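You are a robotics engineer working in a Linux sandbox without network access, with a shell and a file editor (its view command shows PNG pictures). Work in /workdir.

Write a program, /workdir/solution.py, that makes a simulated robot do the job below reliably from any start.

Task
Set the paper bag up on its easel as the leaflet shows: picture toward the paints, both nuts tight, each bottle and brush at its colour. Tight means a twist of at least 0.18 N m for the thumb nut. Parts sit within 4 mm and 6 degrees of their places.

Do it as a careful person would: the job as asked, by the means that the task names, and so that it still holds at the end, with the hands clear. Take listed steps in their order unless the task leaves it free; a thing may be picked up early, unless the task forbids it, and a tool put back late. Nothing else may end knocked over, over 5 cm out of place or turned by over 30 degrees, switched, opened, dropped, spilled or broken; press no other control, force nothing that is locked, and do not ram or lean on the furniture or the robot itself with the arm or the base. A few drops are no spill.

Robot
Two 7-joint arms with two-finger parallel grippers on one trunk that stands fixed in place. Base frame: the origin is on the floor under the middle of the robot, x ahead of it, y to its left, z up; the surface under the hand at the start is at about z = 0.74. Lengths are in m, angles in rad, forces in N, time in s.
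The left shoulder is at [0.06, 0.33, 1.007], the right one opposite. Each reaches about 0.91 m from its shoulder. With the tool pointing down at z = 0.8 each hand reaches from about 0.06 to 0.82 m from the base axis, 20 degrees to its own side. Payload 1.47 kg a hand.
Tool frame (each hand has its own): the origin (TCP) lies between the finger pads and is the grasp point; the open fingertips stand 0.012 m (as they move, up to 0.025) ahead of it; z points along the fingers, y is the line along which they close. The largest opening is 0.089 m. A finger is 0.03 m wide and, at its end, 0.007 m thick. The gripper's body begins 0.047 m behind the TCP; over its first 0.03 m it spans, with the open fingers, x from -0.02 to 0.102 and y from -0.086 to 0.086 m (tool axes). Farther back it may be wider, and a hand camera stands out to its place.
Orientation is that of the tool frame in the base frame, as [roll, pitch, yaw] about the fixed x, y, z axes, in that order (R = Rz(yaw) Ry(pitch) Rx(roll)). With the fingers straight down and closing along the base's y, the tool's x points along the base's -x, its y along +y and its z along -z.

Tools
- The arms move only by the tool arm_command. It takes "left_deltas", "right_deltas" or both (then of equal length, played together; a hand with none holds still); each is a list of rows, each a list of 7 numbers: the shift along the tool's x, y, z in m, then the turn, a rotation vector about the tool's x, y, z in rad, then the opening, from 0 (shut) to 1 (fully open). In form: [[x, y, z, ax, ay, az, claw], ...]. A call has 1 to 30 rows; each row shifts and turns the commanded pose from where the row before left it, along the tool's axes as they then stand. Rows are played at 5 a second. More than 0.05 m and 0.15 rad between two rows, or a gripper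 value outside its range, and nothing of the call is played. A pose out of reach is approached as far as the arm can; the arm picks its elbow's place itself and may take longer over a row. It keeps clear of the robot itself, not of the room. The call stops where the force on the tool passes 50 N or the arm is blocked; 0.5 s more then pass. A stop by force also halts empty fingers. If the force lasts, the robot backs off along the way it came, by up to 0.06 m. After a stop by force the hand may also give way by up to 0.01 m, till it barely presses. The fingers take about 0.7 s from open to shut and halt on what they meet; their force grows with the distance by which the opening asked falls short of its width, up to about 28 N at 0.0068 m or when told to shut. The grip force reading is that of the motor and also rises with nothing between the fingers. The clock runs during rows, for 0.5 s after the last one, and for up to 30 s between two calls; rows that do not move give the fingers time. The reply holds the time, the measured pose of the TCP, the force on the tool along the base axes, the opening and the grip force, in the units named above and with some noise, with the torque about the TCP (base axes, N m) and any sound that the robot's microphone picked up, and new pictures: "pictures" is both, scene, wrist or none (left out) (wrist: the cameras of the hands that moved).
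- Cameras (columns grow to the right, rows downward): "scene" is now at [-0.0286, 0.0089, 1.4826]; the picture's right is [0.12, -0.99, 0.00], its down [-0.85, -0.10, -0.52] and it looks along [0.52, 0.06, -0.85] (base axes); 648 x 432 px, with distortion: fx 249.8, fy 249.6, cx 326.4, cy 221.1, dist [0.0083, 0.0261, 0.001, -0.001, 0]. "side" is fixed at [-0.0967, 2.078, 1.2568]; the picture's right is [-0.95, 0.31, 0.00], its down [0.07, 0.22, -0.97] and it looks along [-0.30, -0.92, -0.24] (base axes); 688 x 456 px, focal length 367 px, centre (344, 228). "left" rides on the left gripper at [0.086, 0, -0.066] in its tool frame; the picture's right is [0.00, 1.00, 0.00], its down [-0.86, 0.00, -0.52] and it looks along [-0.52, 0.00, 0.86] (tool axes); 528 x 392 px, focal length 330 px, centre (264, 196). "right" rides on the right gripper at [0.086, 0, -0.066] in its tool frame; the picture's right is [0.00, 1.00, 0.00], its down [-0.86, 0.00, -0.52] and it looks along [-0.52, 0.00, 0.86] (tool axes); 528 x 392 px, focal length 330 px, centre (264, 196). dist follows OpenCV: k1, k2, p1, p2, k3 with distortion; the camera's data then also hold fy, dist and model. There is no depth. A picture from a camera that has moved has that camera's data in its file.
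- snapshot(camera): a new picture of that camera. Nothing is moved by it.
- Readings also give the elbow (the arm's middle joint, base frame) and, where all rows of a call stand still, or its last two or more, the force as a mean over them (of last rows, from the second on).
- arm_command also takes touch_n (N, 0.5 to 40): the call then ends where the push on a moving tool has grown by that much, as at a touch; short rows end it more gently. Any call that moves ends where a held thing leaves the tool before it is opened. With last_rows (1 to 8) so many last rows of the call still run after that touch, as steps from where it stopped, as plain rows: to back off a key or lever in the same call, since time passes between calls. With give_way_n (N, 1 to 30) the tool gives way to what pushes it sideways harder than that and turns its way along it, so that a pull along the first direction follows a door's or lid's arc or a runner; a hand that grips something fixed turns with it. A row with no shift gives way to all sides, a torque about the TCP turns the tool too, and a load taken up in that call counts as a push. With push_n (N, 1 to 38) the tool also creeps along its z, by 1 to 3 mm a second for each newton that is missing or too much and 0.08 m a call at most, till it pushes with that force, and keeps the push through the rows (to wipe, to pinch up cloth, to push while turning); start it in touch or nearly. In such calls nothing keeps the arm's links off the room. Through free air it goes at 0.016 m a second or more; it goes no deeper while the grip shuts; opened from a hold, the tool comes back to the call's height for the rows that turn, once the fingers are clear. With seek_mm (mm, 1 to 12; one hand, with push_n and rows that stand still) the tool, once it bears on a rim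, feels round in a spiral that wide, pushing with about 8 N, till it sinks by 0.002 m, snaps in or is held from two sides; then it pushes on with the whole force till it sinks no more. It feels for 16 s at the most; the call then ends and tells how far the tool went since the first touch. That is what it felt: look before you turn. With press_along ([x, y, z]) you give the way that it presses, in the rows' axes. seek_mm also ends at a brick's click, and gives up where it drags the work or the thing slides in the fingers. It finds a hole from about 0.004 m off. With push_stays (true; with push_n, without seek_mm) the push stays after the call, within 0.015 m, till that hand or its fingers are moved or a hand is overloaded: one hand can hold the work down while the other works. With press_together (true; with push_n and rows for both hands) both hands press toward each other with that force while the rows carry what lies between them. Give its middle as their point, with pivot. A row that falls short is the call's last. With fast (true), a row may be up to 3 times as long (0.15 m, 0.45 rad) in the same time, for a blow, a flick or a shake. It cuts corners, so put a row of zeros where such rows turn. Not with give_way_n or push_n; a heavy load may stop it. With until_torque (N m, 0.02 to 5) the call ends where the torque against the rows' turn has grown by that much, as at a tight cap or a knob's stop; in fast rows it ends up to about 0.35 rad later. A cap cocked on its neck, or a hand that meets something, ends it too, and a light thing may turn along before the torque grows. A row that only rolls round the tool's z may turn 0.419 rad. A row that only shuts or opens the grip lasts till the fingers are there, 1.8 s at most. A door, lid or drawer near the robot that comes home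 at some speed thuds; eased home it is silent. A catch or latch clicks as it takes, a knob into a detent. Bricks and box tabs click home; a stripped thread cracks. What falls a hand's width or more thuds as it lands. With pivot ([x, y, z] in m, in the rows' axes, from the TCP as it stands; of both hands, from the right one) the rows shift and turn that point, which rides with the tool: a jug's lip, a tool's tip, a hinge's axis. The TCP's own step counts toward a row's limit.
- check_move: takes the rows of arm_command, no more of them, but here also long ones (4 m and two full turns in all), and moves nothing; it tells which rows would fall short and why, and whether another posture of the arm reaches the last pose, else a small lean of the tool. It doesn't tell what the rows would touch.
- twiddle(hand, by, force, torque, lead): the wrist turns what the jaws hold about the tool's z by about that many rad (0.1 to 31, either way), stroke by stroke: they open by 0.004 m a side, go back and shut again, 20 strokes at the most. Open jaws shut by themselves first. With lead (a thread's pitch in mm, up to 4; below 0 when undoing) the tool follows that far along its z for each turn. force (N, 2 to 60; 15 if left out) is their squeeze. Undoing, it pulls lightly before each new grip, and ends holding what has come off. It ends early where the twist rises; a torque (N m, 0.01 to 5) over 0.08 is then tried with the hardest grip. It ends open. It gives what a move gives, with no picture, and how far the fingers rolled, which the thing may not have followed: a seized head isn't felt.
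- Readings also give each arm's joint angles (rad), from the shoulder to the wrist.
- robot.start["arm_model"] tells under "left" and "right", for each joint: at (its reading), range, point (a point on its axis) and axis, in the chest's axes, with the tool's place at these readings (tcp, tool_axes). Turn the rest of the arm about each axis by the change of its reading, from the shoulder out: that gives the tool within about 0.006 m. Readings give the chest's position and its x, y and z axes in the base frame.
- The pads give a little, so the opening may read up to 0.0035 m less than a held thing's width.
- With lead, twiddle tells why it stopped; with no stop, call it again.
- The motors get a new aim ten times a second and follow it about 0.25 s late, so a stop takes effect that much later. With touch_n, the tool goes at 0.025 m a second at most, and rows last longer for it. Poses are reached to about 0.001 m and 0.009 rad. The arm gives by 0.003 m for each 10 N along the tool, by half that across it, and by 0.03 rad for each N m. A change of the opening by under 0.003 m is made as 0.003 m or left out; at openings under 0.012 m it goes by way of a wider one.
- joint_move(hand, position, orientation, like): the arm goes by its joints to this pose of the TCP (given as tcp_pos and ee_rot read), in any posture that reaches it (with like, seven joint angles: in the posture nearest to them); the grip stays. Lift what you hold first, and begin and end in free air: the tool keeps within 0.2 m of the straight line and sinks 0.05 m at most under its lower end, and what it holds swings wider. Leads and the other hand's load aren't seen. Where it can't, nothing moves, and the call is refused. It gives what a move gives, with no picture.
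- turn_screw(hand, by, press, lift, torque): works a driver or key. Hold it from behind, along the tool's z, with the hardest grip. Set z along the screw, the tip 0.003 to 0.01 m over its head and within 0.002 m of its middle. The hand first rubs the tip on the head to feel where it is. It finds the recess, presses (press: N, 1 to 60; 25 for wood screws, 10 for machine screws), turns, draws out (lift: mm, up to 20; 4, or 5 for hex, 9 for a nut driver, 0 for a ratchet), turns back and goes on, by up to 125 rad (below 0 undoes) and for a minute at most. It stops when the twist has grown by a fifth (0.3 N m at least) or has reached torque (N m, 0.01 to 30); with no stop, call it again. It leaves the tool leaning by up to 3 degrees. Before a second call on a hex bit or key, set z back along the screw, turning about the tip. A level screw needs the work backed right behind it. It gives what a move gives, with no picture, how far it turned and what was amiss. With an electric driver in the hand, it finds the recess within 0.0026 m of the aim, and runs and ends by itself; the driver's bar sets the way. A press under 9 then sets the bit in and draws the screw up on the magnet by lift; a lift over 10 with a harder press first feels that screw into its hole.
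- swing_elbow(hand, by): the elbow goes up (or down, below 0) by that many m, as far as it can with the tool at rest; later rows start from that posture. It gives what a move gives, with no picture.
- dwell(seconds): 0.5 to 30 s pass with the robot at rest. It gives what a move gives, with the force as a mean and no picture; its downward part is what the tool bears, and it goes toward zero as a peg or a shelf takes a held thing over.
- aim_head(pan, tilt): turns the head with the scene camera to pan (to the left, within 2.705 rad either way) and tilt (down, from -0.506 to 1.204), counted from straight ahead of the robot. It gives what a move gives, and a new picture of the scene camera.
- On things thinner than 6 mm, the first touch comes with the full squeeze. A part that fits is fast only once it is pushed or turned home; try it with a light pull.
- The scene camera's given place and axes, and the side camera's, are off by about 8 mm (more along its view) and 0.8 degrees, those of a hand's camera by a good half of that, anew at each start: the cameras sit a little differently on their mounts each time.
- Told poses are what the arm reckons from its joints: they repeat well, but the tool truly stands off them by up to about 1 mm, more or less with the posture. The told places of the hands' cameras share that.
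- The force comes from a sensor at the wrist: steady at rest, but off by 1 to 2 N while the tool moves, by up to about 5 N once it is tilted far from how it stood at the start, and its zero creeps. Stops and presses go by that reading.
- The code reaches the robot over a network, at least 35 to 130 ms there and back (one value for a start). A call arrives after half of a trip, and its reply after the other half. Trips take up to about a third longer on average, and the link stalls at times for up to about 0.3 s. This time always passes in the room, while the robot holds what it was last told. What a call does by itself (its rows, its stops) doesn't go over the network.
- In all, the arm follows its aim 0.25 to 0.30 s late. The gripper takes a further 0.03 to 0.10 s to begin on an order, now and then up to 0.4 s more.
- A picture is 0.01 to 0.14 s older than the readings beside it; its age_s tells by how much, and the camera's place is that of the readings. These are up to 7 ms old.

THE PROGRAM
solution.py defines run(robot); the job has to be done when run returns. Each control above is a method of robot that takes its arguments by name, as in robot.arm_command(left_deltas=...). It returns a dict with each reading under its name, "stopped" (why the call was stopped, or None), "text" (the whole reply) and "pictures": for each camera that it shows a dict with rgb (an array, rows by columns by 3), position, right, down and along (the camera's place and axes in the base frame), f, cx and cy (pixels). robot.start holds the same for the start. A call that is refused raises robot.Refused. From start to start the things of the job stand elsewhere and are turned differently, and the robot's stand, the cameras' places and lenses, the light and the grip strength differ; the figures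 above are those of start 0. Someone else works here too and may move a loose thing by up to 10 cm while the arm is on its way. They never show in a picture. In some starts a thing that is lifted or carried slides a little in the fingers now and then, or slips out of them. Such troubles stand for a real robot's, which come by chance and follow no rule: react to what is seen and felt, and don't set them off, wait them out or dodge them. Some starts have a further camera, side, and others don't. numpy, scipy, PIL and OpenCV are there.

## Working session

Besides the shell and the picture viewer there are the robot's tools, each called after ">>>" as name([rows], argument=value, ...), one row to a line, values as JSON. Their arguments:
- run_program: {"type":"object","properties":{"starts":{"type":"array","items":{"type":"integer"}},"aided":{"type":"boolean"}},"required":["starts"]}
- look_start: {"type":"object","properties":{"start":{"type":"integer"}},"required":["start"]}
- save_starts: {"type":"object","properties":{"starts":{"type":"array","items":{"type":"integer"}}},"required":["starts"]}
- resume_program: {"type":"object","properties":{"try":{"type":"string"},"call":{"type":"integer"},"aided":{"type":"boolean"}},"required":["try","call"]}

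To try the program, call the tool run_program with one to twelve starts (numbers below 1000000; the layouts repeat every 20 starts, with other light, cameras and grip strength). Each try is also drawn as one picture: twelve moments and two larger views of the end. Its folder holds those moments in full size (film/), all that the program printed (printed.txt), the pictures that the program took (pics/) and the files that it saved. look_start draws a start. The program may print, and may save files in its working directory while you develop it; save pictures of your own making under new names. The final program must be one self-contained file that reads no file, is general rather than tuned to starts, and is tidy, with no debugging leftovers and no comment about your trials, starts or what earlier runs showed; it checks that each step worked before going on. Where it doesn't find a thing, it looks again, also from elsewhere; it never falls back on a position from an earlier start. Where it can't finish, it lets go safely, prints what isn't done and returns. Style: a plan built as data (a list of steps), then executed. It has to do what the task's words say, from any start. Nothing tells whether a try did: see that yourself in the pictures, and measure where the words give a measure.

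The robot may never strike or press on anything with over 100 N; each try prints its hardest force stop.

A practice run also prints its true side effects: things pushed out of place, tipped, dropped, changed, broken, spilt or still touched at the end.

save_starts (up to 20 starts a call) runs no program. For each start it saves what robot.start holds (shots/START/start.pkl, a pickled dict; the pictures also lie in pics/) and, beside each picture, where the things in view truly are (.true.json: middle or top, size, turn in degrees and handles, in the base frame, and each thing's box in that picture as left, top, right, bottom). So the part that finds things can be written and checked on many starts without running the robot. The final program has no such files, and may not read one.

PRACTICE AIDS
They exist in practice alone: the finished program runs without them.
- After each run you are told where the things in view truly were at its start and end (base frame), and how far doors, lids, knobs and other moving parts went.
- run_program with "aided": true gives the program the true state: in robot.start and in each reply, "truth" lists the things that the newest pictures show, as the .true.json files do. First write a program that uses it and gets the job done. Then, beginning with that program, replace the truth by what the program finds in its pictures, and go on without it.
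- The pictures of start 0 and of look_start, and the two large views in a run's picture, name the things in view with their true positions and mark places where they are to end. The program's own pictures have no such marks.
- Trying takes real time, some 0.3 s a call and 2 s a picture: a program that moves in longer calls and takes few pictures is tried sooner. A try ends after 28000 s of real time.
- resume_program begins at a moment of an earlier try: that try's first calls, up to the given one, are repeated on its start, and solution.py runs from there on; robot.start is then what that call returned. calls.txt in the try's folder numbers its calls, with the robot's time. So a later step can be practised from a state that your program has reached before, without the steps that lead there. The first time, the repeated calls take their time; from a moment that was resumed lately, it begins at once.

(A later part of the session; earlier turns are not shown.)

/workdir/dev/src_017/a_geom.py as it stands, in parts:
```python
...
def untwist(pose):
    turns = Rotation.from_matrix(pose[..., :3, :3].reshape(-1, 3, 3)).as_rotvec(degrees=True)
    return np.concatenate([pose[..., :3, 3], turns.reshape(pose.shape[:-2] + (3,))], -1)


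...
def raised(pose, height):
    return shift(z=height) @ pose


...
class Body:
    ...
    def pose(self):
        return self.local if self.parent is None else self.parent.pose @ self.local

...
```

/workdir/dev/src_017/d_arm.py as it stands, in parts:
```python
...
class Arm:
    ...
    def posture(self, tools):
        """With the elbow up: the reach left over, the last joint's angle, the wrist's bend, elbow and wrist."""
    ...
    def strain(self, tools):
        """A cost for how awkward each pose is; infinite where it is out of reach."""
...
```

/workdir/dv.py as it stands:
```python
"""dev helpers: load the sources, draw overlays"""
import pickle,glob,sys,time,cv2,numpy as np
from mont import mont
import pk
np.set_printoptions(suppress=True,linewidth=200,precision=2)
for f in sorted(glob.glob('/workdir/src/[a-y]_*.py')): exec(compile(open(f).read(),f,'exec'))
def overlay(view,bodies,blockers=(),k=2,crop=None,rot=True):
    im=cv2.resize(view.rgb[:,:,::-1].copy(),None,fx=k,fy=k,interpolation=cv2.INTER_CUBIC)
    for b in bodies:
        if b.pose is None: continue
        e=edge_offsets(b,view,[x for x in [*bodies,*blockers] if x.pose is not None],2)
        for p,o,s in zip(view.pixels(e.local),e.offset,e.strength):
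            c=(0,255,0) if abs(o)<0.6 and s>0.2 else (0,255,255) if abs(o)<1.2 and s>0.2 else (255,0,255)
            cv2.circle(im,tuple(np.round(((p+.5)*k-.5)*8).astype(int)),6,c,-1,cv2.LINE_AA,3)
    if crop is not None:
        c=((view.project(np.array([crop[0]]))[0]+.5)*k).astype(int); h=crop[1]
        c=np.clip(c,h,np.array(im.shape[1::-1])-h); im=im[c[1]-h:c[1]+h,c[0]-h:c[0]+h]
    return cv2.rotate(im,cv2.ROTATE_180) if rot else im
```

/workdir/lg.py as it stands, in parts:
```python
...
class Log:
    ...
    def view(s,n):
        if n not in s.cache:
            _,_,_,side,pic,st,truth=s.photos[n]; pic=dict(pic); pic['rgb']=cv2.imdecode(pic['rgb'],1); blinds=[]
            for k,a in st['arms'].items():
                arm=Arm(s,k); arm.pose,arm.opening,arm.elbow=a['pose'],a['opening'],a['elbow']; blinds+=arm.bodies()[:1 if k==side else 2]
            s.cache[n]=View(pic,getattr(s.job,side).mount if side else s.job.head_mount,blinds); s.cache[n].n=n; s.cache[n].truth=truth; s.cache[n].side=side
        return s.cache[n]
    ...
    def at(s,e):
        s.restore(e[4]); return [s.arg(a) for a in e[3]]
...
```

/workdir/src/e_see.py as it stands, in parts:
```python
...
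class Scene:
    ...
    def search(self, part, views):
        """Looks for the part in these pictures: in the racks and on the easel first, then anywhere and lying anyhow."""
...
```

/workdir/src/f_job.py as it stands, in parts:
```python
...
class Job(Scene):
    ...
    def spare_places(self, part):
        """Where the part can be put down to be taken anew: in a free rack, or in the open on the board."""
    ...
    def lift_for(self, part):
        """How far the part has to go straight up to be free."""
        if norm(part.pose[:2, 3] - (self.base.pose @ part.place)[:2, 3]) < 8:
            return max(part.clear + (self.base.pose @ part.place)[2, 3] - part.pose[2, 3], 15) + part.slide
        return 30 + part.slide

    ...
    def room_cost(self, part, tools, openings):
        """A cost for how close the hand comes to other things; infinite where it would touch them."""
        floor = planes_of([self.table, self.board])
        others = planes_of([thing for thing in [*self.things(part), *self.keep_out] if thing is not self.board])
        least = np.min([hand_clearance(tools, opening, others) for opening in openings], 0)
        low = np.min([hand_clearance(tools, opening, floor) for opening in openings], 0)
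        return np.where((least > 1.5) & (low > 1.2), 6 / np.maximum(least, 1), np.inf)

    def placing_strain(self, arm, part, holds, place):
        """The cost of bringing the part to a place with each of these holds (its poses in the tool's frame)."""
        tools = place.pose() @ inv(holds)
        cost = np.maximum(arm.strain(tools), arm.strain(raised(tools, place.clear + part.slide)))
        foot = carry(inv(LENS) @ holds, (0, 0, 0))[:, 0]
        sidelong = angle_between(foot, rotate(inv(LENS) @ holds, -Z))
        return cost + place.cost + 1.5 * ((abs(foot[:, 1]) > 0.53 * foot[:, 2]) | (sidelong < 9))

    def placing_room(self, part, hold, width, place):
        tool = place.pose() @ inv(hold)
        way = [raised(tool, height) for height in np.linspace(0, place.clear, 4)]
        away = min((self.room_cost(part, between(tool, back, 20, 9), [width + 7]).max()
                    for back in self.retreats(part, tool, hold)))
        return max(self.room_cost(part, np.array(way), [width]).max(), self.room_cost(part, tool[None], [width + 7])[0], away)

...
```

>>> run_program(starts=[160,161,162,164,167,169,171,173], aided=true)

```text
start 160: the program ran to its end; ended at 391 s after 189 calls; force stops 0; side effects: none; picture: runs/018_start160/film.png
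truly, at the start (base frame, m): grooved upright middle [0.393, 0.371, 0.859], turned -90.0 degrees; grooved upright middle [0.393, 0.281, 0.859], turned -90.0 degrees; half painted gift bag middle [0.5, 0.326, 0.86], turned -90.0 degrees; slotted bar middle [0.303, 0.326, 0.754], turned -90.0 degrees; barn red craft bottle middle [0.373, -0.326, 0.799], turned -84.0 degrees; pine craft bottle middle [0.381, -0.129, 0.799], turned -117.0 degrees; black mop brush middle [0.498, -0.269, 0.828], turned -90.0 degrees; blue mop brush middle [0.498, -0.189, 0.828], turned -90.0 degrees; thumb nut middle [0.318, -0.212, 0.756], turned -132.0 degrees; thumb nut middle [0.229, -0.265, 0.753], turned 98.0 degrees; easel base middle [0.428, 0.046, 0.764], turned -90.0 degrees; easel work board middle [0.408, 0.046, 0.755], turned -90.0 degrees; bag easel leaflet middle [0.743, -0.13, 0.873], turned -75.0 degrees
truly, at the end (base frame, m): grooved upright middle [0.463, 0.12, 0.865], turned -90.0 degrees; grooved upright middle [0.463, -0.027, 0.865], turned -90.0 degrees; half painted gift bag middle [0.342, 0.262, 0.77], turned -87.0 degrees; slotted bar middle [0.303, 0.326, 0.754], turned -90.0 degrees; barn red craft bottle middle [0.373, -0.326, 0.799], turned -84.0 degrees; pine craft bottle middle [0.381, -0.129, 0.799], turned -117.0 degrees; black mop brush middle [0.498, -0.269, 0.828], turned -90.0 degrees; blue mop brush middle [0.498, -0.189, 0.828], turned -90.0 degrees; thumb nut middle [0.318, -0.212, 0.756], turned -132.0 degrees; thumb nut middle [0.229, -0.265, 0.753], turned 98.0 degrees
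DROP bag
Trying to slide the bag in: dropped
Trying to slide the bag in: the bag cannot be gripped where it is
Trying to slide the bag in: the bag cannot be gripped where it is
Trying to slide the bag in: the bag cannot be gripped where it is
Trying to slide the bag in: the bag cannot be gripped where it is
Not done: slide the bag in.

start 161: the program ran to its end; ended at 380 s after 184 calls; force stops 0; side effects: none; picture: runs/018_start161/film.png
truly, at the start (base frame, m): grooved upright middle [0.543, 0.221, 0.859], turned -90.0 degrees; grooved upright middle [0.543, 0.131, 0.859], turned -90.0 degrees; half painted gift bag middle [0.65, 0.176, 0.86], turned -90.0 degrees; slotted bar middle [0.429, 0.198, 0.754], turned -79.0 degrees; barn red craft bottle middle [0.566, -0.45, 0.799], turned -127.0 degrees; pine craft bottle middle [0.587, -0.285, 0.799], turned 143.0 degrees; black mop brush middle [0.648, -0.419, 0.828], turned -90.0 degrees; blue mop brush middle [0.648, -0.339, 0.828], turned -90.0 degrees; thumb nut middle [0.52, -0.282, 0.756], turned -106.0 degrees; thumb nut middle [0.455, -0.44, 0.756], turned 165.0 degrees; easel work board middle [0.558, -0.104, 0.755], turned -90.0 degrees; easel base middle [0.578, -0.104, 0.764], turned -90.0 degrees
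truly, at the end (base frame, m): grooved upright middle [0.613, -0.03, 0.865], turned -90.0 degrees; grooved upright middle [0.613, -0.178, 0.865], turned -90.0 degrees; half painted gift bag middle [0.499, 0.114, 0.773], turned -90.0 degrees; slotted bar middle [0.429, 0.198, 0.754], turned -79.0 degrees; barn red craft bottle middle [0.566, -0.45, 0.799], turned -127.0 degrees; pine craft bottle middle [0.587, -0.285, 0.799], turned 143.0 degrees; black mop brush middle [0.648, -0.419, 0.828], turned -90.0 degrees; blue mop brush middle [0.648, -0.339, 0.828], turned -90.0 degrees; thumb nut middle [0.52, -0.282, 0.756], turned -106.0 degrees; thumb nut middle [0.455, -0.44, 0.756], turned 165.0 degrees
DROP bag
Trying to slide the bag in: dropped
Trying to slide the bag in: the bag cannot be gripped where it is
Trying to slide the bag in: the bag cannot be gripped where it is
Trying to slide the bag in: the bag cannot be gripped where it is
Trying to slide the bag in: the bag cannot be gripped where it is
Not done: slide the bag in.

start 162: the program ran to its end; ended at 494 s after 220 calls; force stops 0; side effects: none; picture: runs/018_start162/film.png
truly, at the start (base frame, m): grooved upright middle [0.493, 0.221, 0.859], turned -90.0 degrees; grooved upright middle [0.493, 0.131, 0.859], turned -90.0 degrees; half painted gift bag middle [0.6, 0.176, 0.86], turned -90.0 degrees; slotted bar middle [0.403, 0.176, 0.754], turned -90.0 degrees; barn red craft bottle middle [0.528, -0.509, 0.799], turned -53.0 degrees; pine craft bottle middle [0.51, -0.353, 0.799], turned 125.0 degrees; black mop brush middle [0.598, -0.419, 0.828], turned -90.0 degrees; blue mop brush middle [0.598, -0.339, 0.828], turned -90.0 degrees; thumb nut middle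 [0.447, -0.351, 0.756], turned -46.0 degrees; thumb nut middle [0.421, -0.431, 0.756], turned -130.0 degrees; easel work board middle [0.508, -0.104, 0.755], turned -90.0 degrees; easel base middle [0.528, -0.104, 0.764], turned -90.0 degrees
truly, at the end (base frame, m): grooved upright middle [0.563, -0.03, 0.865], turned -90.0 degrees; grooved upright middle [0.563, -0.177, 0.865], turned -90.0 degrees; half painted gift bag middle [0.565, 0.166, 0.773], turned 167.0 degrees; slotted bar middle [0.403, 0.176, 0.754], turned -90.0 degrees; barn red craft bottle middle [0.528, -0.509, 0.799], turned -53.0 degrees; pine craft bottle middle [0.51, -0.353, 0.799], turned 125.0 degrees; black mop brush middle [0.598, -0.419, 0.828], turned -90.0 degrees; blue mop brush middle [0.598, -0.339, 0.828], turned -90.0 degrees; thumb nut middle [0.447, -0.351, 0.756], turned -46.0 degrees; thumb nut middle [0.421, -0.431, 0.756], turned -130.0 degrees
DROP bag
Trying to slide the bag in: dropped
DROP bag
Trying to slide the bag in: dropped
Trying to slide the bag in: the bag cannot be gripped where it is
Trying to slide the bag in: the bag cannot be gripped where it is
Trying to slide the bag in: the bag cannot be gripped where it is
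Not done: slide the bag in.

start 164: the program ran to its end; ended at 396 s after 206 calls; force stops 0; side effects: none; picture: runs/018_start164/film.png
truly, at the start (base frame, m): grooved upright middle [0.493, 0.221, 0.859], turned -90.0 degrees; grooved upright middle [0.493, 0.131, 0.859], turned -90.0 degrees; half painted gift bag middle [0.6, 0.176, 0.86], turned -90.0 degrees; slotted bar middle [0.385, 0.255, 0.754], turned -84.0 degrees; barn red craft bottle middle [0.549, -0.367, 0.799], turned -108.0 degrees; pine craft bottle middle [0.55, -0.311, 0.799], turned -31.0 degrees; black mop brush middle [0.598, -0.419, 0.828], turned -90.0 degrees; blue mop brush middle [0.598, -0.339, 0.828], turned -90.0 degrees; thumb nut middle [0.435, -0.31, 0.756], turned -77.0 degrees; thumb nut middle [0.352, -0.414, 0.756], turned 99.0 degrees; easel base middle [0.528, -0.104, 0.764], turned -90.0 degrees; easel work board middle [0.508, -0.104, 0.755], turned -90.0 degrees
truly, at the end (base frame, m): grooved upright middle [0.563, -0.03, 0.865], turned -90.0 degrees; grooved upright middle [0.563, -0.177, 0.865], turned -90.0 degrees; half painted gift bag middle [0.563, -0.104, 0.886], turned -90.0 degrees; slotted bar middle [0.385, 0.255, 0.754], turned -84.0 degrees; barn red craft bottle middle [0.549, -0.367, 0.799], turned -108.0 degrees; pine craft bottle middle [0.55, -0.311, 0.799], turned -31.0 degrees; black mop brush middle [0.598, -0.419, 0.828], turned -90.0 degrees; blue mop brush middle [0.598, -0.339, 0.828], turned -90.0 degrees; thumb nut middle [0.435, -0.31, 0.756], turned -77.0 degrees; thumb nut middle [0.352, -0.414, 0.756], turned 99.0 degrees
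DROP bag
Trying to slide the bag in: dropped
DROP bag
Trying to slide the bag in: dropped
The easel is set up.

start 167: the program ran to its end; ended at 393 s after 185 calls; force stops 0; side effects: none; picture: runs/018_start167/film.png
truly, at the start (base frame, m): grooved upright middle [0.643, 0.271, 0.859], turned -90.0 degrees; grooved upright middle [0.643, 0.181, 0.859], turned -90.0 degrees; half painted gift bag middle [0.75, 0.226, 0.86], turned -90.0 degrees; slotted bar middle [0.586, 0.245, 0.754], turned 95.0 degrees; barn red craft bottle middle [0.69, -0.374, 0.799], turned 104.0 degrees; pine craft bottle middle [0.683, -0.244, 0.799], turned 110.0 degrees; black mop brush middle [0.748, -0.369, 0.828], turned -90.0 degrees; blue mop brush middle [0.748, -0.289, 0.828], turned -90.0 degrees; thumb nut middle [0.56, -0.248, 0.756], turned 152.0 degrees; thumb nut middle [0.573, -0.373, 0.756], turned 127.0 degrees
truly, at the end (base frame, m): grooved upright middle [0.713, 0.02, 0.865], turned -90.0 degrees; grooved upright middle [0.713, -0.127, 0.865], turned -90.0 degrees; half painted gift bag middle [0.55, 0.023, 0.766], turned -6.0 degrees; slotted bar middle [0.586, 0.245, 0.754], turned 95.0 degrees; barn red craft bottle middle [0.69, -0.374, 0.799], turned 104.0 degrees; pine craft bottle middle [0.683, -0.244, 0.799], turned 110.0 degrees; black mop brush middle [0.748, -0.369, 0.828], turned -90.0 degrees; blue mop brush middle [0.748, -0.289, 0.828], turned -90.0 degrees; thumb nut middle [0.56, -0.248, 0.756], turned 152.0 degrees; thumb nut middle [0.573, -0.373, 0.756], turned 127.0 degrees
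DROP bag
Trying to slide the bag in: dropped
Trying to slide the bag in: the bag cannot be gripped where it is
Trying to slide the bag in: the bag cannot be gripped where it is
Trying to slide the bag in: the bag cannot be gripped where it is
Trying to slide the bag in: the bag cannot be gripped where it is
Not done: slide the bag in.

start 169: the program ran to its end; ended at 814 s after 318 calls; force stops 0; side effects: none; picture: runs/018_start169/film.png
truly, at the start (base frame, m): grooved upright middle [0.443, 0.221, 0.859], turned -90.0 degrees; grooved upright middle [0.443, 0.131, 0.859], turned -90.0 degrees; half painted gift bag middle [0.55, 0.176, 0.86], turned -90.0 degrees; slotted bar middle [0.361, -0.035, 0.754], turned 94.0 degrees; barn red craft bottle middle [0.428, -0.42, 0.799], turned -112.0 degrees; pine craft bottle middle [0.473, -0.354, 0.799], turned 100.0 degrees; black mop brush middle [0.548, -0.419, 0.828], turned -90.0 degrees; blue mop brush middle [0.548, -0.339, 0.828], turned -90.0 degrees; thumb nut middle [0.321, -0.316, 0.756], turned 111.0 degrees; thumb nut middle [0.328, -0.421, 0.756], turned -38.0 degrees; easel work board middle [0.458, -0.104, 0.755], turned -90.0 degrees; easel base middle [0.478, -0.104, 0.764], turned -90.0 degrees
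truly, at the end (base frame, m): grooved upright middle [0.513, -0.031, 0.865], turned -90.0 degrees; grooved upright middle [0.513, -0.178, 0.865], turned -90.0 degrees; half painted gift bag middle [0.553, 0.176, 0.86], turned 90.0 degrees; slotted bar middle [0.361, -0.035, 0.754], turned 94.0 degrees; barn red craft bottle middle [0.428, -0.42, 0.799], turned -112.0 degrees; pine craft bottle middle [0.473, -0.354, 0.799], turned 100.0 degrees; black mop brush middle [0.548, -0.419, 0.828], turned -90.0 degrees; blue mop brush middle [0.548, -0.339, 0.828], turned -90.0 degrees; thumb nut middle [0.321, -0.316, 0.756], turned 111.0 degrees; thumb nut middle [0.328, -0.421, 0.756], turned -38.0 degrees
DROP bag
Trying to slide the bag in: dropped
DROP bag
Trying to slide the bag in: dropped
Trying to slide the bag in: the bag is nowhere to be seen

    ~~~~~~~~~^^^^^^^^^^^
  File "solution.py", line 2069, in play
    if _L.t > TIME_CAP: raise RuntimeError('time cap')
                        ^^^^^^^^^^^^^^^^^^^^^^^^^^^^^^
RuntimeError: time cap

start 171: the program ran to its end; ended at 389 s after 209 calls; force stops 0; side effects: none; picture: runs/018_start171/film.png
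truly, at the start (base frame, m): grooved upright middle [0.443, 0.271, 0.859], turned -90.0 degrees; grooved upright middle [0.443, 0.181, 0.859], turned -90.0 degrees; half painted gift bag middle [0.55, 0.226, 0.86], turned -90.0 degrees; slotted bar middle [0.337, 0.283, 0.754], turned 75.0 degrees; barn red craft bottle middle [0.399, -0.436, 0.799], turned -160.0 degrees; pine craft bottle middle [0.363, -0.342, 0.799], turned 161.0 degrees; black mop brush middle [0.548, -0.369, 0.828], turned -90.0 degrees; blue mop brush middle [0.548, -0.289, 0.828], turned -90.0 degrees; thumb nut middle [0.298, -0.328, 0.756], turned -157.0 degrees; thumb nut middle [0.325, -0.398, 0.756], turned 90.0 degrees; easel base middle [0.478, -0.054, 0.764], turned -90.0 degrees; easel work board middle [0.458, -0.054, 0.755], turned -90.0 degrees; bag easel leaflet middle [0.741, -0.181, 0.873], turned -89.0 degrees
truly, at the end (base frame, m): grooved upright middle [0.513, 0.019, 0.865], turned -90.0 degrees; grooved upright middle [0.513, -0.127, 0.865], turned -90.0 degrees; half painted gift bag middle [0.513, -0.054, 0.886], turned -90.0 degrees; slotted bar middle [0.337, 0.283, 0.754], turned 75.0 degrees; barn red craft bottle middle [0.399, -0.436, 0.799], turned -160.0 degrees; pine craft bottle middle [0.363, -0.342, 0.799], turned 161.0 degrees; black mop brush middle [0.548, -0.369, 0.828], turned -90.0 degrees; blue mop brush middle [0.548, -0.289, 0.828], turned -90.0 degrees; thumb nut middle [0.298, -0.328, 0.756], turned -157.0 degrees; thumb nut middle [0.325, -0.398, 0.756], turned 90.0 degrees
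DROP bag
Trying to slide the bag in: dropped
DROP bag
Trying to slide the bag in: dropped
The easel is set up.

start 173: the program ran to its end; ended at 414 s after 191 calls; force stops 0; side effects: none; picture: runs/018_start173/film.png
truly, at the start (base frame, m): grooved upright middle [0.593, 0.321, 0.859], turned -90.0 degrees; grooved upright middle [0.593, 0.231, 0.859], turned -90.0 degrees; half painted gift bag middle [0.7, 0.276, 0.86], turned -90.0 degrees; slotted bar middle [0.503, 0.276, 0.754], turned -90.0 degrees; barn red craft bottle middle [0.609, -0.28, 0.799], turned 17.0 degrees; pine craft bottle middle [0.568, -0.185, 0.799], turned 12.0 degrees; black mop brush middle [0.698, -0.319, 0.828], turned -90.0 degrees; blue mop brush middle [0.698, -0.239, 0.828], turned -90.0 degrees; thumb nut middle [0.452, -0.184, 0.756], turned 147.0 degrees; thumb nut middle [0.494, -0.353, 0.756], turned 98.0 degrees; easel base middle [0.628, -0.004, 0.764], turned -90.0 degrees; easel work board middle [0.608, -0.004, 0.755], turned -90.0 degrees; painted t-shirt middle [0.777, 0.573, 0.772], its own corners (two of the hem, then the upper outer ends) [[0.773, 0.652, 0.741], [0.781, 0.58, 0.741], [0.679, 0.524, 0.741], [0.854, 0.628, 0.741]], the middle of its top edge [0.755, 0.49, 0.745], 20% lying open
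truly, at the end (base frame, m): grooved upright middle [0.663, 0.07, 0.865], turned -90.0 degrees; grooved upright middle [0.663, -0.078, 0.865], turned -90.0 degrees; half painted gift bag middle [0.552, 0.268, 0.773], turned -90.0 degrees; slotted bar middle [0.503, 0.276, 0.754], turned -90.0 degrees; barn red craft bottle middle [0.609, -0.28, 0.799], turned 17.0 degrees; pine craft bottle middle [0.568, -0.185, 0.799], turned 12.0 degrees; black mop brush middle [0.698, -0.319, 0.828], turned -90.0 degrees; blue mop brush middle [0.698, -0.239, 0.828], turned -90.0 degrees; thumb nut middle [0.452, -0.184, 0.756], turned 147.0 degrees; thumb nut middle [0.494, -0.353, 0.756], turned 98.0 degrees
DROP bag
Trying to slide the bag in: dropped
Trying to slide the bag in: the bag cannot be gripped where it is
Trying to slide the bag in: the bag cannot be gripped where it is
Trying to slide the bag in: the bag cannot be gripped where it is
Trying to slide the bag in: the bag cannot be gripped where it is
Not done: slide the bag in.
```

```bash
cd /workdir && for s in 160 161 162 164 167 169 171 173; do echo == $s; grep -E "DROP|search -> bag \[|pick bag|lower_into bag|!!|rss" runs/018_start$s/dbg.txt | cut -c1-150 | sed 's/cpu.*[0-9]\.[0-9]$//' | awk 'NR>2' | head -$([ $s = 169 ] && echo 22 || echo 9); done; ls runs/018_start160/film
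```

```text
== 160
[ 212.9 #129]   DROP bag 15 [-11.24 187.15 240.3    0.21   0.49   0.04]
[ 212.9 #129]   !! lower_into dropped
[ 223.6 #138]   search -> bag [33, 34] [ 19.1 220.7  36.9   2.2 -98.8   2.3] err [-0.7 -0.5 -0.5] true tilt 99 yaw -87.0 
[ 242.4 #145]   search -> bag [33, 34, 35, 36] [ 19.5 220.7  36.3   2.  -98.5   2.3] err [-0.4 -0.4 -0.6] true tilt 99 yaw -87.0 
[ 272.1 #153]   search -> bag [37, 38] [ 19.  220.9  37.    2.  -98.8   2.3] err [-0.8 -0.1 -0.4] true tilt 99 yaw -87.0 
[ 289.0 #159]   search -> bag [37, 38, 39, 40] [ 19.  220.8  36.4   1.9 -98.5   2.4] err [-0.8 -0.2 -0.5] true tilt 99 yaw -87.0 
[ 312.7 #166]   search -> bag [41, 42] [ 19.  221.2  36.4   2.  -98.5   2.4] err [-0.9  0.1 -0.5] true tilt 99 yaw -87.0 
[ 329.9 #172]   search -> bag [41, 42, 43, 44] [ 19.1 220.9  36.5   1.9 -98.6   2.4] err [-0.8 -0.1 -0.5] true tilt 99 yaw -87.0 
[ 352.7 #179]   search -> bag [45, 46] [ 19.3 221.1  36.2   2.  -98.5   2.2] err [-0.6  0.1 -0.7] true tilt 99 yaw -87.0 
== 161
[ 210.5 #127]   DROP bag 9 [-17.46 201.25 227.34  -0.29   0.99  -0.28]
[ 210.5 #127]   !! lower_into dropped
[ 222.2 #135]   search -> bag [33, 34] [ 28.6 216.8  24.4  -0.3 -90.1  -0.4] err [ 0.1 -0.2  0.4] true tilt 90 yaw -90.0 
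[ 234.9 #141]   search -> bag [33, 34, 35, 36] [ 28.9 216.8  24.5  -0.4 -90.1  -0.4] err [ 0.4 -0.1  0.4] true tilt 90 yaw -90.0 
[ 261.7 #148]   search -> bag [37, 38] [ 28.7 216.9  24.5  -0.3 -90.1  -0.4] err [ 0.2 -0.1  0.3] true tilt 90 yaw -90.0 
[ 278.8 #154]   search -> bag [37, 38, 39, 40] [ 28.7 216.9  24.6  -0.5 -90.   -0.3] err [0.2 0.  0.6] true tilt 90 yaw -90.0 
[ 302.9 #161]   search -> bag [41, 42] [ 28.5 217.1  24.7  -0.6 -89.9  -0.1] err [0.  0.1 1. ] true tilt 90 yaw -90.0 
[ 317.5 #167]   search -> bag [41, 42, 43, 44] [ 28.6 217.1  24.7  -0.5 -90.   -0.2] err [0.1 0.2 0.7] true tilt 90 yaw -90.0 
[ 343.9 #174]   search -> bag [45, 46] [ 28.5 216.9  24.5  -0.3 -90.1  -0.4] err [ 0.  -0.2  0.4] true tilt 90 yaw -90.0 
== 162
[ 224.8 #129]   DROP bag 12 [ -3.34 243.33 240.09   0.09  -0.17   0.09]
[ 224.8 #129]   !! lower_into dropped
[ 237.8 #137]   search -> bag [33, 34] [-22.8 294.4  30.6 -29.7 -94.7 -33.7] err [ 0.8  0.7 -0.9] true tilt 97 yaw -129.0 
[ 252.8 #143]   search -> bag [33, 34, 35, 36] [-22.7 294.3  30.  -29.6 -94.4 -33.7] err [ 0.7  0.5 -0.9] true tilt 97 yaw -129.0 
[ 252.8 #143]  pick bag right tilt 9 cam [-0.8  0.6 -0.1] slack 30 roll -68 bend 60 at [  1.   0. 188.]
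[ 288.9 #155]  lower_into bag right tilt 90 cam [-0.  0.  1.] slack 114 roll 139 bend 69 final False at [ 70.86 280.15   4.    -0.     0.   179.98]
[ 295.0 #158]   DROP bag 15 [ -17.73  164.59  172.27  -46.81  -88.81 -118.22]
[ 295.0 #158]   !! lower_into dropped
[ 315.3 #170]   search -> bag [38, 39] [-227.3  124.3   -6.4    0.9  -87.    -5.7] err [-370.6 -139.8  -24.8] true tilt 90 yaw 167.0 
== 164
[ 212.0 #126]   DROP bag 2 [  2.49 266.82  71.06   0.02   0.78   0.33]
[ 212.0 #126]   !! lower_into dropped
[ 223.9 #134]   search -> bag [33, 34] [ 12.2 269.2  24.9  -3.5  90.2   3.4] err [ 0.3 -0.3  0.4] true tilt 90 yaw -86.0 
[ 243.4 #140]   search -> bag [33, 34, 35, 36] [ 12.1 269.   24.8  -3.5  90.1   3.5] err [ 0.1 -0.5  0.4] true tilt 90 yaw -86.0 
[ 243.4 #140]  pick bag left tilt 0 cam [-1.  -0.1  0. ] slack 38 roll -163 bend 63 at [ -1.   0. 188.]
[ 276.0 #149]  lower_into bag left tilt 90 cam [ 0.  0. -1.] slack 189 roll -37 bend 70 final True at [35.2   0.33 30.    0.    0.01  0.27]
[ 279.5 #151]   DROP bag 9 [-78.51 278.93 141.78  -3.25  79.62   2.69]
[ 279.5 #151]   !! lower_into dropped
[ 292.7 #161]   search -> bag [38, 39] [-68.5 301.1  24.6  -2.4  89.9   2.3] err [ 0.7 -0.   0.6] true tilt 90 yaw -87.0 
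== 167
[ 226.8 #127]   DROP bag 8 [-53.93 216.81 183.18  -0.07   1.03  -0.16]
[ 226.8 #127]   !! lower_into dropped
[ 234.8 #135]   search -> bag [33, 34] [-118.   182.3   20.2   58.   -83.1   75.2] err [-0.6 -0.5  0.4] true tilt 91 yaw -6.0 
[ 250.2 #141]   search -> bag [33, 34, 35, 36] [-117.8  182.6   20.    57.9  -82.9   75.3] err [-0.5 -0.2  0.7] true tilt 91 yaw -6.0 
[ 273.4 #148]   search -> bag [37, 38] [-117.4  182.6   20.2   57.3  -82.9   75.6] err [-0.4 -0.2  1.5] true tilt 91 yaw -6.0 
[ 289.9 #154]   search -> bag [37, 38, 39, 40] [-117.3  182.6   19.9   57.9  -82.8   75.2] err [-0.1 -0.3  0.6] true tilt 91 yaw -6.0 
[ 317.6 #162]   search -> bag [41, 42] [-117.7  182.6   20.2   57.9  -83.    75.3] err [-0.3 -0.3  0.7] true tilt 91 yaw -6.0 
[ 332.9 #168]   search -> bag [41, 42, 43, 44] [-117.7  182.6   20.1   57.7  -83.    75.4] err [-0.4 -0.2  0.8] true tilt 91 yaw -6.0 
[ 355.9 #175]   search -> bag [45, 46] [-117.6  182.8   20.3   57.6  -83.    75.5] err [-0.4 -0.1  1.2] true tilt 91 yaw -6.0 
== 169
[ 219.9 #130]   DROP bag 1 [ 32.9  260.9   81.18   0.01  -0.08  -0.17]
[ 219.9 #130]   !! lower_into dropped
[ 228.4 #138]   search -> bag [33, 34] [ 48.2 270.8  24.9   0.1 -90.2   0.2] err [-0.1  0.3  0.5] true tilt 90 yaw -90.0 
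[ 245.2 #144]   search -> bag [33, 34, 35, 36] [ 48.5 271.   24.7  -0.1 -89.9   0.3] err [0.1 0.6 0.8] true tilt 90 yaw -90.0 
[ 245.2 #144]  pick bag right tilt 0 cam [ 1.  0. -0.] slack 153 roll 61 bend 45 at [  1.  -0. 188.]
[ 286.4 #159]  lower_into bag right tilt 90 cam [-0.  0. -1.] slack 137 roll -40 bend 72 final False at [ 71.17 280.37   4.04   0.    -0.01 179.94]
[ 289.6 #161]   DROP bag 7 [  74.65  326.35  151.32   23.9  -103.33   32.68]
[ 289.6 #161]   !! lower_into dropped
[ 307.8 #173]   search -> bag [38, 39] [ 92.7 288.9  24.6  16.7 -88.7  16.5] err [-0.4  0.3  0.8] true tilt 90 yaw -69.0 
[ 320.6 #179]   search -> bag [38, 39, 40, 41] [ 92.7 289.   24.5  16.7 -88.7  16.6] err [-0.4  0.3  0.7] true tilt 90 yaw -69.0 
[ 320.6 #179]  pick bag right tilt 0 cam [ 0.9  0.4 -0. ] slack 165 roll 32 bend 44 at [  1.  -0. 188.]
[ 361.6 #194]  lower_into bag right tilt 90 cam [-0.  0. -1.] slack 139 roll -40 bend 73 final False at [ 71.19 280.3    4.05   0.    -0.01 179.91]
[ 428.3 #236]   search -> bag [48, 49] not found 
[ 446.7 #242]   search -> bag [48, 49, 50, 51] not found 
[ 694.2 #294]   !! find the bag is nowhere to be seen
[ 732.0 #302]   search -> bag [66, 67] not found 
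[ 751.8 #309]   search -> bag [66, 67, 68, 69] not found 
[ 813.8 #318]  end; cpu 466 rss 321
== 171
[ 217.1 #131]   DROP bag 15 [ -7.36  99.25 218.02   0.18   0.2    0.07]
[ 217.1 #131]   !! lower_into dropped
[ 225.0 #139]   search -> bag [33, 34] [ 52.3 143.7  25.5 -63.1  73.2  62.6] err [-0.5 -0.1  1. ] true tilt 90 yaw -9.0 
[ 241.9 #145]   search -> bag [33, 34, 35, 36] [ 53.1 143.5  25.9 -63.3  73.3  62.7] err [-0.  -0.2  1.2] true tilt 90 yaw -9.0 
[ 241.9 #145]  pick bag left tilt 0 cam [-0.1 -1.   0. ] slack 222 roll -93 bend 38 at [ -1.   0. 188.]
[ 274.1 #154]  lower_into bag left tilt 90 cam [ 0.  0. -1.] slack 256 roll -32 bend 74 final True at [35.14  0.07 30.    0.    0.01  0.05]
[ 278.3 #156]   DROP bag 12 [-79.51 101.44 178.5  -56.17  63.61  40.59]
[ 278.3 #156]   !! lower_into dropped
[ 287.2 #165]   search -> bag [38, 39] [-69.  121.7  34.  -54.7  80.   51.3] err [0.3 0.1 0.2] true tilt 92 yaw -22.0 
== 173
[ 221.3 #127]   DROP bag 2 [ 10.56 269.02  92.12   0.12   0.65  -0.04]
[ 221.3 #127]   !! lower_into dropped
[ 232.1 #135]   search -> bag [33, 34] [ 32.5 271.7  24.6   0.1 -90.1   0.1] err [ 1.1 -0.3  0.4] true tilt 90 yaw -90.0 
[ 246.6 #141]   search -> bag [33, 34, 35, 36] [ 32.5 271.9  25.3  -0.4 -90.3   0.3] err [1.  0.3 0.8] true tilt 90 yaw -90.0 
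[ 270.6 #149]   search -> bag [37, 38] [ 32.9 272.2  26.3  -0.6 -90.7   0.5] err [1.4 0.5 1. ] true tilt 90 yaw -90.0 
[ 286.6 #155]   search -> bag [37, 38, 39, 40] [ 32.6 272.   25.2  -0.4 -90.2   0.3] err [1.2 0.2 0.8] true tilt 90 yaw -90.0 
[ 312.8 #162]   search -> bag [41, 42] [ 32.7 271.4  25.2   0.3 -90.2  -0.2] err [ 1.2 -0.5  0.7] true tilt 90 yaw -90.0 
[ 326.9 #168]   search -> bag [41, 42, 43, 44] [ 32.5 271.9  25.3  -0.3 -90.3   0.3] err [1.  0.2 0.8] true tilt 90 yaw -90.0 
[ 352.3 #175]   search -> bag [45, 46] not found 
00_0s.png
01_16s.png
02_40s.png
03_59s.png
04_106s.png
05_130s.png
06_152s.png
07_182s.png
08_219s.png
09_281s.png
10_348s.png
11_391s.png
```

```bash
cd /workdir && cat > t51.py <<'EOF'
"""a hand picture of each lying bag"""
from lg import *
ims=[]
for a in sys.argv[1:]:
    run,n=a.split(':'); L=Log(run)
    if n=='L': n=[e for e in L.vis if e[2]=='search'][-1][3][1][1][-2][1]
    ims.append(L.view(int(n)).rgb[:,:,::-1].copy()); cv2.putText(ims[-1],f'{run[-3:]}:{n}',(5,20),0,0.7,(0,0,255),2); del L
while len(ims)%3: ims.append(0*ims[0])
cv2.imwrite('v/a.png',np.vstack([np.hstack(ims[i:i+3]) for i in range(0,len(ims),3)]))
EOF
python t51.py 018_start160:L 018_start161:L 018_start162:L 018_start167:L 018_start173:L 018_start169:L
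```

```text
(no output)
```

View /workdir/v/a.png

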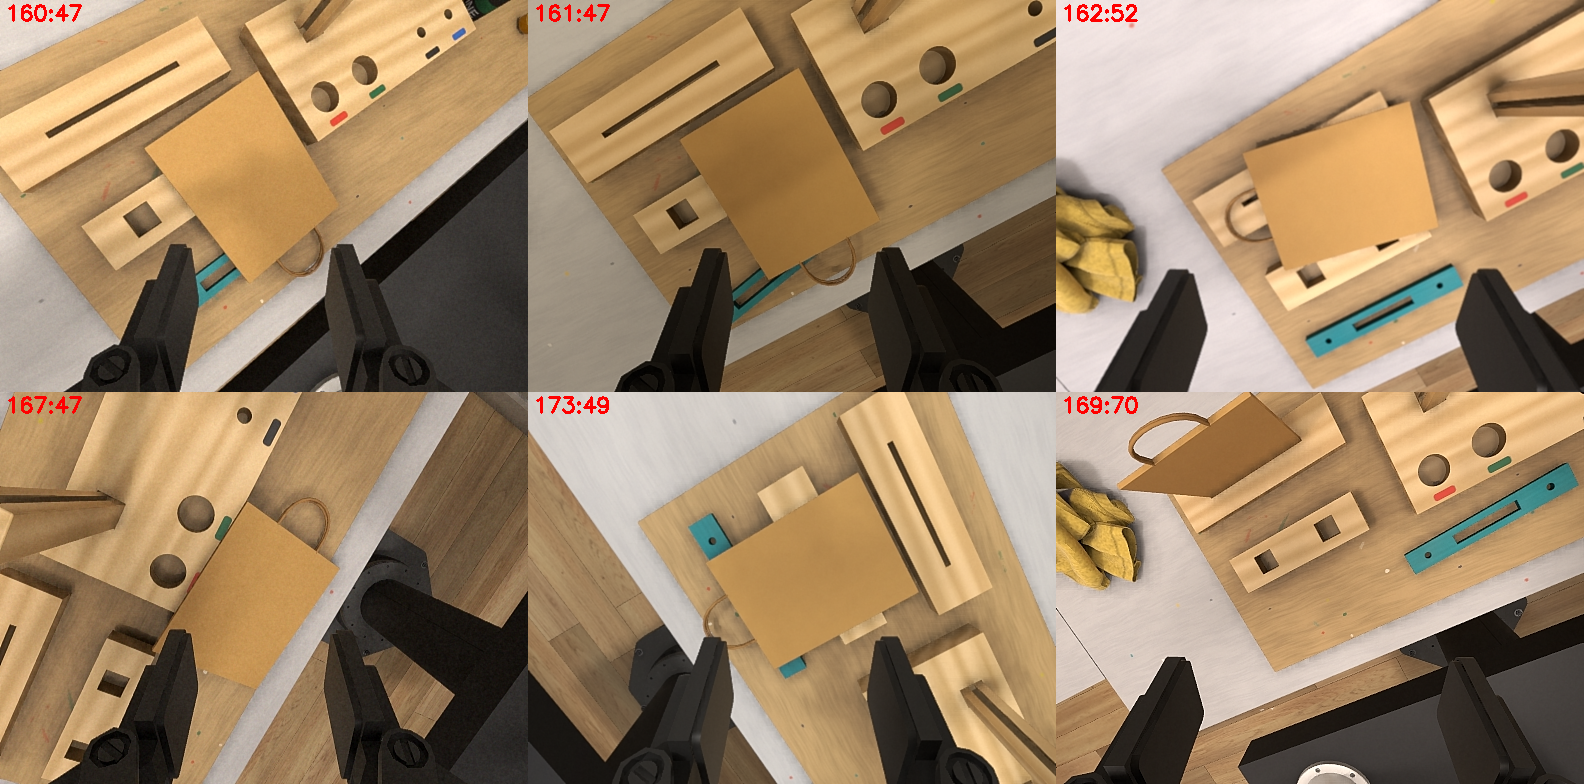

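```bash
cd /workdir && cat > t50.py <<'EOF'
"""why is no grip found: run part [photo]"""
from lg import *
def state(run,name,n=None):
    L=Log(run); es=[e for e in L.vis if e[2]=='search' and e[1]>60 and e[3][0][1]==name]
    e=[e for e in es if e[3][1][1][-1][1]==n][0] if n else [e for e in es if len(e[3][1][1])==4][-1]
    p,views=L.at(e); j=L.job; j.search(p,views)
    for a in j.arms: a.joints=L.calls[e[1]][4][a.side+'_joint angles']
    return L,j,p
if __name__=='__main__':
  for a in sys.argv[2:]:
    run,*n=a.split(':'); L,j,p=state(run,sys.argv[1],*map(int,n)); pickle.dump((j.base.pose,j.board.pose,{k:(q.pose if q.local is not None else None,q.seated) for k,q in j.parts.items()}),open(f'dev/case_{run}.pkl','wb'))
    print(run,j.base.pose[:2,3],untwist(inv(j.base.pose)@p.pose)); sp=j.spare_places(p); print(len(sp),'spares')
    for arm in j.arms:
        for g in p.kind.grips:
            t=p.pose@g.tool; at=arm.posture(t)
            if g.lying and t[2,2]<0:
                print(' ',arm.side,'strain',np.round([arm.strain(t),arm.strain(raised(t,j.lift_for(p)))],1),f'slack {at.slack:.0f} bend {at.bend:.0f} roll {at.roll:.0f}','room',j.room_cost(p,t[None],[g.width+2*g.play,g.width]),'place',[(f'slack {u.slack:.0f} bend {u.bend:.0f} roll {u.roll:.0f} hub {u.hub.round()}',round(j.placing_strain(arm,p,inv(g.tool)[None],pl)[0],1),round(j.placing_room(p,inv(g.tool),g.width,pl),1)) for pl in sp[1:2] for u in [arm.posture(pl.pose()@g.tool)]])
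    del L,j,p
EOF
python t50.py bag 018_start160 018_start161 018_start162 018_start167 018_start173:44 2>&1 | sed 's/np.float64//g'
```

```text
Traceback (most recent call last):
  File "/workdir/t50.py", line 11, in <module>
    run,*n=a.split(':'); L,j,p=state(run,sys.argv[1],*map(int,n)); pickle.dump((j.base.pose,j.board.pose,{k:(q.pose if q.local is not None else None,q.seated) for k,q in j.parts.items()}),open(f'dev/case_{run}.pkl','wb'))
                               ~~~~~^^^^^^^^^^^^^^^^^^^^^^^^^^^^^
  File "/workdir/t50.py", line 7, in state
    for a in j.arms: a.joints=L.calls[e[1]][4][a.side+'_joint angles']
                              ~~~~~~~~~~~~~~~~^^^^^^^^^^^^^^^^^^^^^^^^
KeyError: 'left_joint angles'
```

```bash
cd /workdir && cat t31.py | head -20 | cut -c1-200; python t27.py 1 018_start169:49,69 018_start162:39 018_start173:46 2>&1 | cut -c1-170 | head -60
```

```text
"""one part's search in the survey pictures, with the others known"""
from t8 import *
import dv
def prep(run):
    L=Log(run); e=L.vis[0]; part,views=L.at(e); j=L.job
    e2=([e for e in L.vis if e[2]=='resight'] or L.vis[-1:])[0]; L.restore(e2[4]); return L,j,views
def spy(j,describe):
    pa=dv.painted; ag=dv.agreement; last={}
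    def agreement(b,v,t,rival=None): r=ag(b,v,t,rival); last['a']=r; last['p']=b; return r
    def painted(sh,poses,sights):
        r=pa(sh,poses,sights)
        if len(poses)==1 and 'a' in last:
            s,l=last.pop('a'); print('       try',describe(last['p']),'share %.2f %d colour %.2f %d -> %.0f'%(s,l,r[0][0]/max(r[1][0],1),r[1][0],(s-.5)*l+.04*r[0][0]))
        return r
    dv.painted,dv.agreement=painted,agreement
    def undo(): dv.painted,dv.agreement=pa,ag
    return undo
if __name__=='__main__':
  for a in sys.argv[1:]:
    run,name=a.split(':'); L,j,views=prep(run); truth=truthof(L)
       try [-3.   1.1 -0. ] tilt 1/3 share 0.32 790 colour -0.34 1606 -> -165
       try [-3.  -0.1  0.1] tilt 1/3 share 0.29 668 colour 0.00 5262 -> -140
       try [ 4.3 -3.3  4.7] tilt 4/3 share 0.55 1066 colour -0.32 1927 -> 28
       try [-0.4  0.2 -0.5] tilt 3/3 share 0.71 979 colour -0.35 1964 -> 178
       try [-0.4  0.2 -0.5] tilt 3/3 share 0.82 829 colour -0.01 6501 -> 265
       try [  3.1  -5.8 -37.4] tilt 178/3 share 0.55 1034 colour -0.46 2492 -> 6
       try [ -2.3   0.2 -44.1] tilt 177/3 share 0.89 731 colour -0.00 7145 -> 285
       try [ 151.1 -213.8   -2.8] tilt 3/3 share 0.68 898 colour -0.98 2905 -> 49
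       try [ 156.9 -232.1 -160.8] tilt 8/3 share 0.49 1127 colour -0.94 1393 -> -61
       try [ 155.9 -215.9  -48.2] tilt 177/3 share 0.66 1146 colour -0.95 2173 -> 96
       try [  88.6 -240.3   73.2] tilt 43/3 share 0.74 389 colour -0.71 408 -> 82
       try [  82.3 -232.9   91.3] tilt 39/3 share 0.69 429 colour -0.83 359 -> 68
       try [  82.  -229.4   91.9] tilt 41/3 share 0.77 361 colour -0.80 1346 -> 55
       try [  95.8 -257.9   52.2] tilt 137/3 share 0.71 527 colour -0.69 442 -> 100
       try [  91.7 -258.8   64.5] tilt 135/3 share 0.69 351 colour 0.00 155 -> 67
018_start169 [48, 49] bag NOT FOUND (visible) 13s
       try [-2.9 -0.6  0.1] tilt 1/3 share 0.36 1749 colour -0.38 4915 -> -324
       try [-2.8 -0.7  0.1] tilt 0/3 share 0.38 1526 colour -0.04 11566 -> -206
       try [-0.3 -0.1 -0.3] tilt 3/3 share 0.81 1615 colour -0.01 13213 -> 496
       try [-0.3 -0.1 -0.3] tilt 3/3 share 0.81 1615 colour -0.01 13213 -> 496
       try [-0.3 -0.1 -0.3] tilt 3/3 share 0.68 1954 colour -0.36 4797 -> 287
       try [ -2.2  -0.1 -44.1] tilt 177/3 share 0.88 1418 colour -0.02 15447 -> 536
       try [ -2.2  -0.1 -44.1] tilt 177/3 share 0.72 1770 colour -0.49 6494 -> 262
       try [-0.3 -0.1 -0.3] tilt 3/3 share 0.81 1615 colour -0.01 13213 -> 496
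       try [-0.3 -0.1 -0.3] tilt 3/3 share 0.81 1615 colour -0.01 13212 -> 496
       try [-0.3 -0.1 -0.3] tilt 3/3 share 0.68 1954 colour -0.36 4797 -> 286
       try [ -2.2  -0.1 -44.1] tilt 177/3 share 0.88 1420 colour -0.02 15446 -> 537
       try [ -2.2  -0.1 -44.1] tilt 177/3 share 0.72 1773 colour -0.49 6495 -> 262
       try [ 218.3 -259.6 -116.8] tilt 88/3 share 0.57 2647 colour -0.96 8879 -> -153
       try [ 218.3 -259.6 -116.7] tilt 88/3 share 0.57 2647 colour -0.96 8877 -> -153
       try [ 218.4 -215.5 -117.5] tilt 92/3 share 0.48 3038 colour -0.94 7128 -> -343
018_start169 [66, 67, 68, 69] bag NOT FOUND (visible) 25s
       try [34.6 10.4 87. ] tilt 0/90 share 0.09 1534 colour -0.55 3134 -> -697
       try [33.9 10.3 87. ] tilt 0/90 share 0.12 1212 colour -0.12 9720 -> -504
       try [-246.9  -18.2  186.1] tilt 47/90 share 0.92 329 colour 0.00 0 -> 138
       try [-248.3  -23.   182.7] tilt 47/90 share 0.92 334 colour 0.00 1872 -> 140
       try [-255.8  -41.1  164.8] tilt 47/90 share 0.76 448 colour -0.53 2082 -> 72
       try [-248.4  -21.2  182.3] tilt 133/90 share 0.88 310 colour -0.05 6038 -> 105
       try [-247.9  -21.8  183.6] tilt 133/90 share 0.76 404 colour -0.29 1698 -> 85
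       try [-209.   -81.6   98.2] tilt 33/90 share 0.58 408 colour -0.20 1268 -> 23
       try [-208.2  -80.9  100. ] tilt 33/90 share 0.58 418 colour -0.19 1288 -> 23
       try [-207.   -79.6  103.2] tilt 32/90 share 0.42 297 colour -0.54 495 -> -36
       try [-212.3  -88.1   89.8] tilt 143/90 share 0.41 483 colour -0.13 1921 -> -52
       try [-218.   -94.    88.9] tilt 140/90 share 0.62 590 colour -0.50 536 -> 58
       try [-371.3 -141.2  -33.6] tilt 91/90 share 0.61 221 colour -0.03 2772 -> 22
       try [-326.9 -141.7  -31.6] tilt 90/90 share 0.52 310 colour -0.04 1541 -> 4
018_start162 [38, 39] bag [-371.3 -141.2  -33.6] tilt 91/90 13s
       try [148.1   7.6  87. ] tilt 1/90 share 0.06 1835 colour -0.82 5668 -> -994
       try [148.    7.6  87. ] tilt 1/90 share 0.07 1323 colour -0.48 18155 -> -924
       try [-157.8  -32.2   70.8] tilt 4/90 share 0.55 790 colour -0.01 11072 -> 32
       try [-157.8  -32.2   70.8] tilt 4/90 share 0.54 790 colour -0.01 11069 -> 31
       try [-157.1  -29.3   26.4] tilt 176/90 share 0.52 796 colour -0.00 12630 -> 15
       try [-121.9  146.6  313.6] tilt 6/90 share 0.72 392 colour 0.00 56467 -> 86
       try [-126.7  107.6  187.3] tilt 13/90 share 0.59 265 colour 0.00 7467 -> 23
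       try [-127.7  110.7  178. ] tilt 9/90 share 0.66 784 colour -0.35 1302 -> 106
       try [-132.7  115.   140.3] tilt 170/90 share 0.61 570 colour 0.00 8035 -> 63
       try [-134.2  108.8  128.1] tilt 172/90 share 0.66 995 colour -0.41 1554 -> 132
       try [-256.5  189.   177.3] tilt 84/90 share 0.64 450 colour 0.00 13761 -> 63
       try [-234.4  189.5  170.3] tilt 83/90 share 0.74 556 colour 0.00 20502 -> 132
       try [-211.4  172.2  175.2] tilt 96/90 share 0.46 936 colour 0.00 1094 -> -41
```

```bash
cd /workdir && sed -i '/a.joints=L.calls/d' t50.py && python t50.py bag 018_start160 018_start161 018_start162 018_start167 018_start173:44 2>&1 | sed 's/np.float64//g'
```

```text
018_start160 [427.92  46.03] [ 19.24 220.99  36.24   1.95 -98.41   2.38]
2 spares
  left strain [inf inf] slack 547 bend 22 roll -152 room [0.54] place [('slack 479 bend -67 roll 180 hub [229. 326. 941.]', (inf), (0.1))]
  left strain [inf inf] slack 547 bend 22 roll 28 room [0.54] place [('slack 479 bend -67 roll -0 hub [229. 326. 941.]', (inf), (0.1))]
  right strain [inf inf] slack 114 bend 46 roll -101 room [0.54] place [('slack 33 bend 77 roll 122 hub [229. 326. 941.]', (inf), (0.1))]
  right strain [inf inf] slack 114 bend 46 roll 79 room [0.54] place [('slack 33 bend 77 roll -58 hub [229. 326. 941.]', (inf), (0.1))]
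018_start161 [ 577.78 -103.74] [ 28.37 216.99  24.65  -0.43 -90.1   -0.35]
4 spares
  left strain [0.8 0.5] slack 306 bend 32 roll -149 room [0.39] place [('slack 301 bend -64 roll 167 hub [380. 177. 941.]', (inf), (0.1))]
  left strain [0.3 0.1] slack 306 bend 32 roll 31 room [0.39] place [('slack 301 bend -64 roll -13 hub [380. 177. 941.]', (inf), (0.1))]
  right strain [0.5 0.6] slack 153 bend 45 roll -128 room [0.39] place [('slack 93 bend -65 roll 137 hub [380. 177. 941.]', (inf), (0.1))]
  right strain [0.5 0.6] slack 153 bend 45 roll 52 room [0.39] place [('slack 93 bend -65 roll -43 hub [380. 177. 941.]', (inf), (0.1))]
018_start162 [ 528.22 -104.24] [ 12.77 165.99  25.67 -78.86 -62.98 -78.47]
2 spares
  left strain [0.1 0.1] slack 193 bend 41 roll 86 room [inf] place [('slack 346 bend -68 roll 167 hub [330. 176. 941.]', (inf), (0.1))]
  left strain [0.1 0.1] slack 193 bend 41 roll -94 room [1.67] place [('slack 346 bend -68 roll -13 hub [330. 176. 941.]', (inf), (0.1))]
  right strain [inf inf] slack -55 bend 78 roll -29 room [inf] place [('slack 119 bend 69 roll 139 hub [330. 176. 941.]', (6.2), (0.1))]
  right strain [inf inf] slack -55 bend 78 roll 151 room [1.67] place [('slack 119 bend 69 roll -41 hub [330. 176. 941.]', (6.1), (0.1))]
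018_start167 [677.47 -53.52] [-117.47  182.8    20.03   57.81  -82.86   75.28]
2 spares
  left strain [0.9 0.6] slack 156 bend 31 roll -40 room [0.24] place [('slack 219 bend -56 roll 171 hub [480. 226. 941.]', (inf), (0.1))]
  left strain [1.  0.7] slack 156 bend 31 roll 140 room [0.24] place [('slack 219 bend -56 roll -9 hub [480. 226. 941.]', (inf), (0.1))]
  right strain [1.6 1.1] slack 225 bend 23 roll 143 room [0.24] place [('slack 4 bend 53 roll 117 hub [480. 226. 941.]', (inf), (0.1))]
  right strain [1.3 0.9] slack 225 bend 23 roll -37 room [0.24] place [('slack 4 bend 53 roll -63 hub [480. 226. 941.]', (inf), (0.1))]
018_start173 [628.5   -3.51] [ 32.47 271.94  25.32  -0.34 -90.29   0.3 ]
2 spares
  left strain [inf inf] slack 308 bend 32 roll -172 room [0.4] place [('slack 275 bend -60 roll 176 hub [430. 277. 941.]', (inf), (0.1))]
  left strain [0.3 0.1] slack 308 bend 32 roll 8 room [0.4] place [('slack 275 bend -60 roll -4 hub [430. 277. 941.]', (inf), (0.1))]
  right strain [inf inf] slack -3 bend 78 roll -124 room [0.4] place [('slack -4 bend 57 roll 113 hub [430. 277. 941.]', (inf), (0.1))]
  right strain [inf inf] slack -3 bend 78 roll 56 room [0.4] place [('slack -4 bend 57 roll -67 hub [430. 277. 941.]', (inf), (0.1))]
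```

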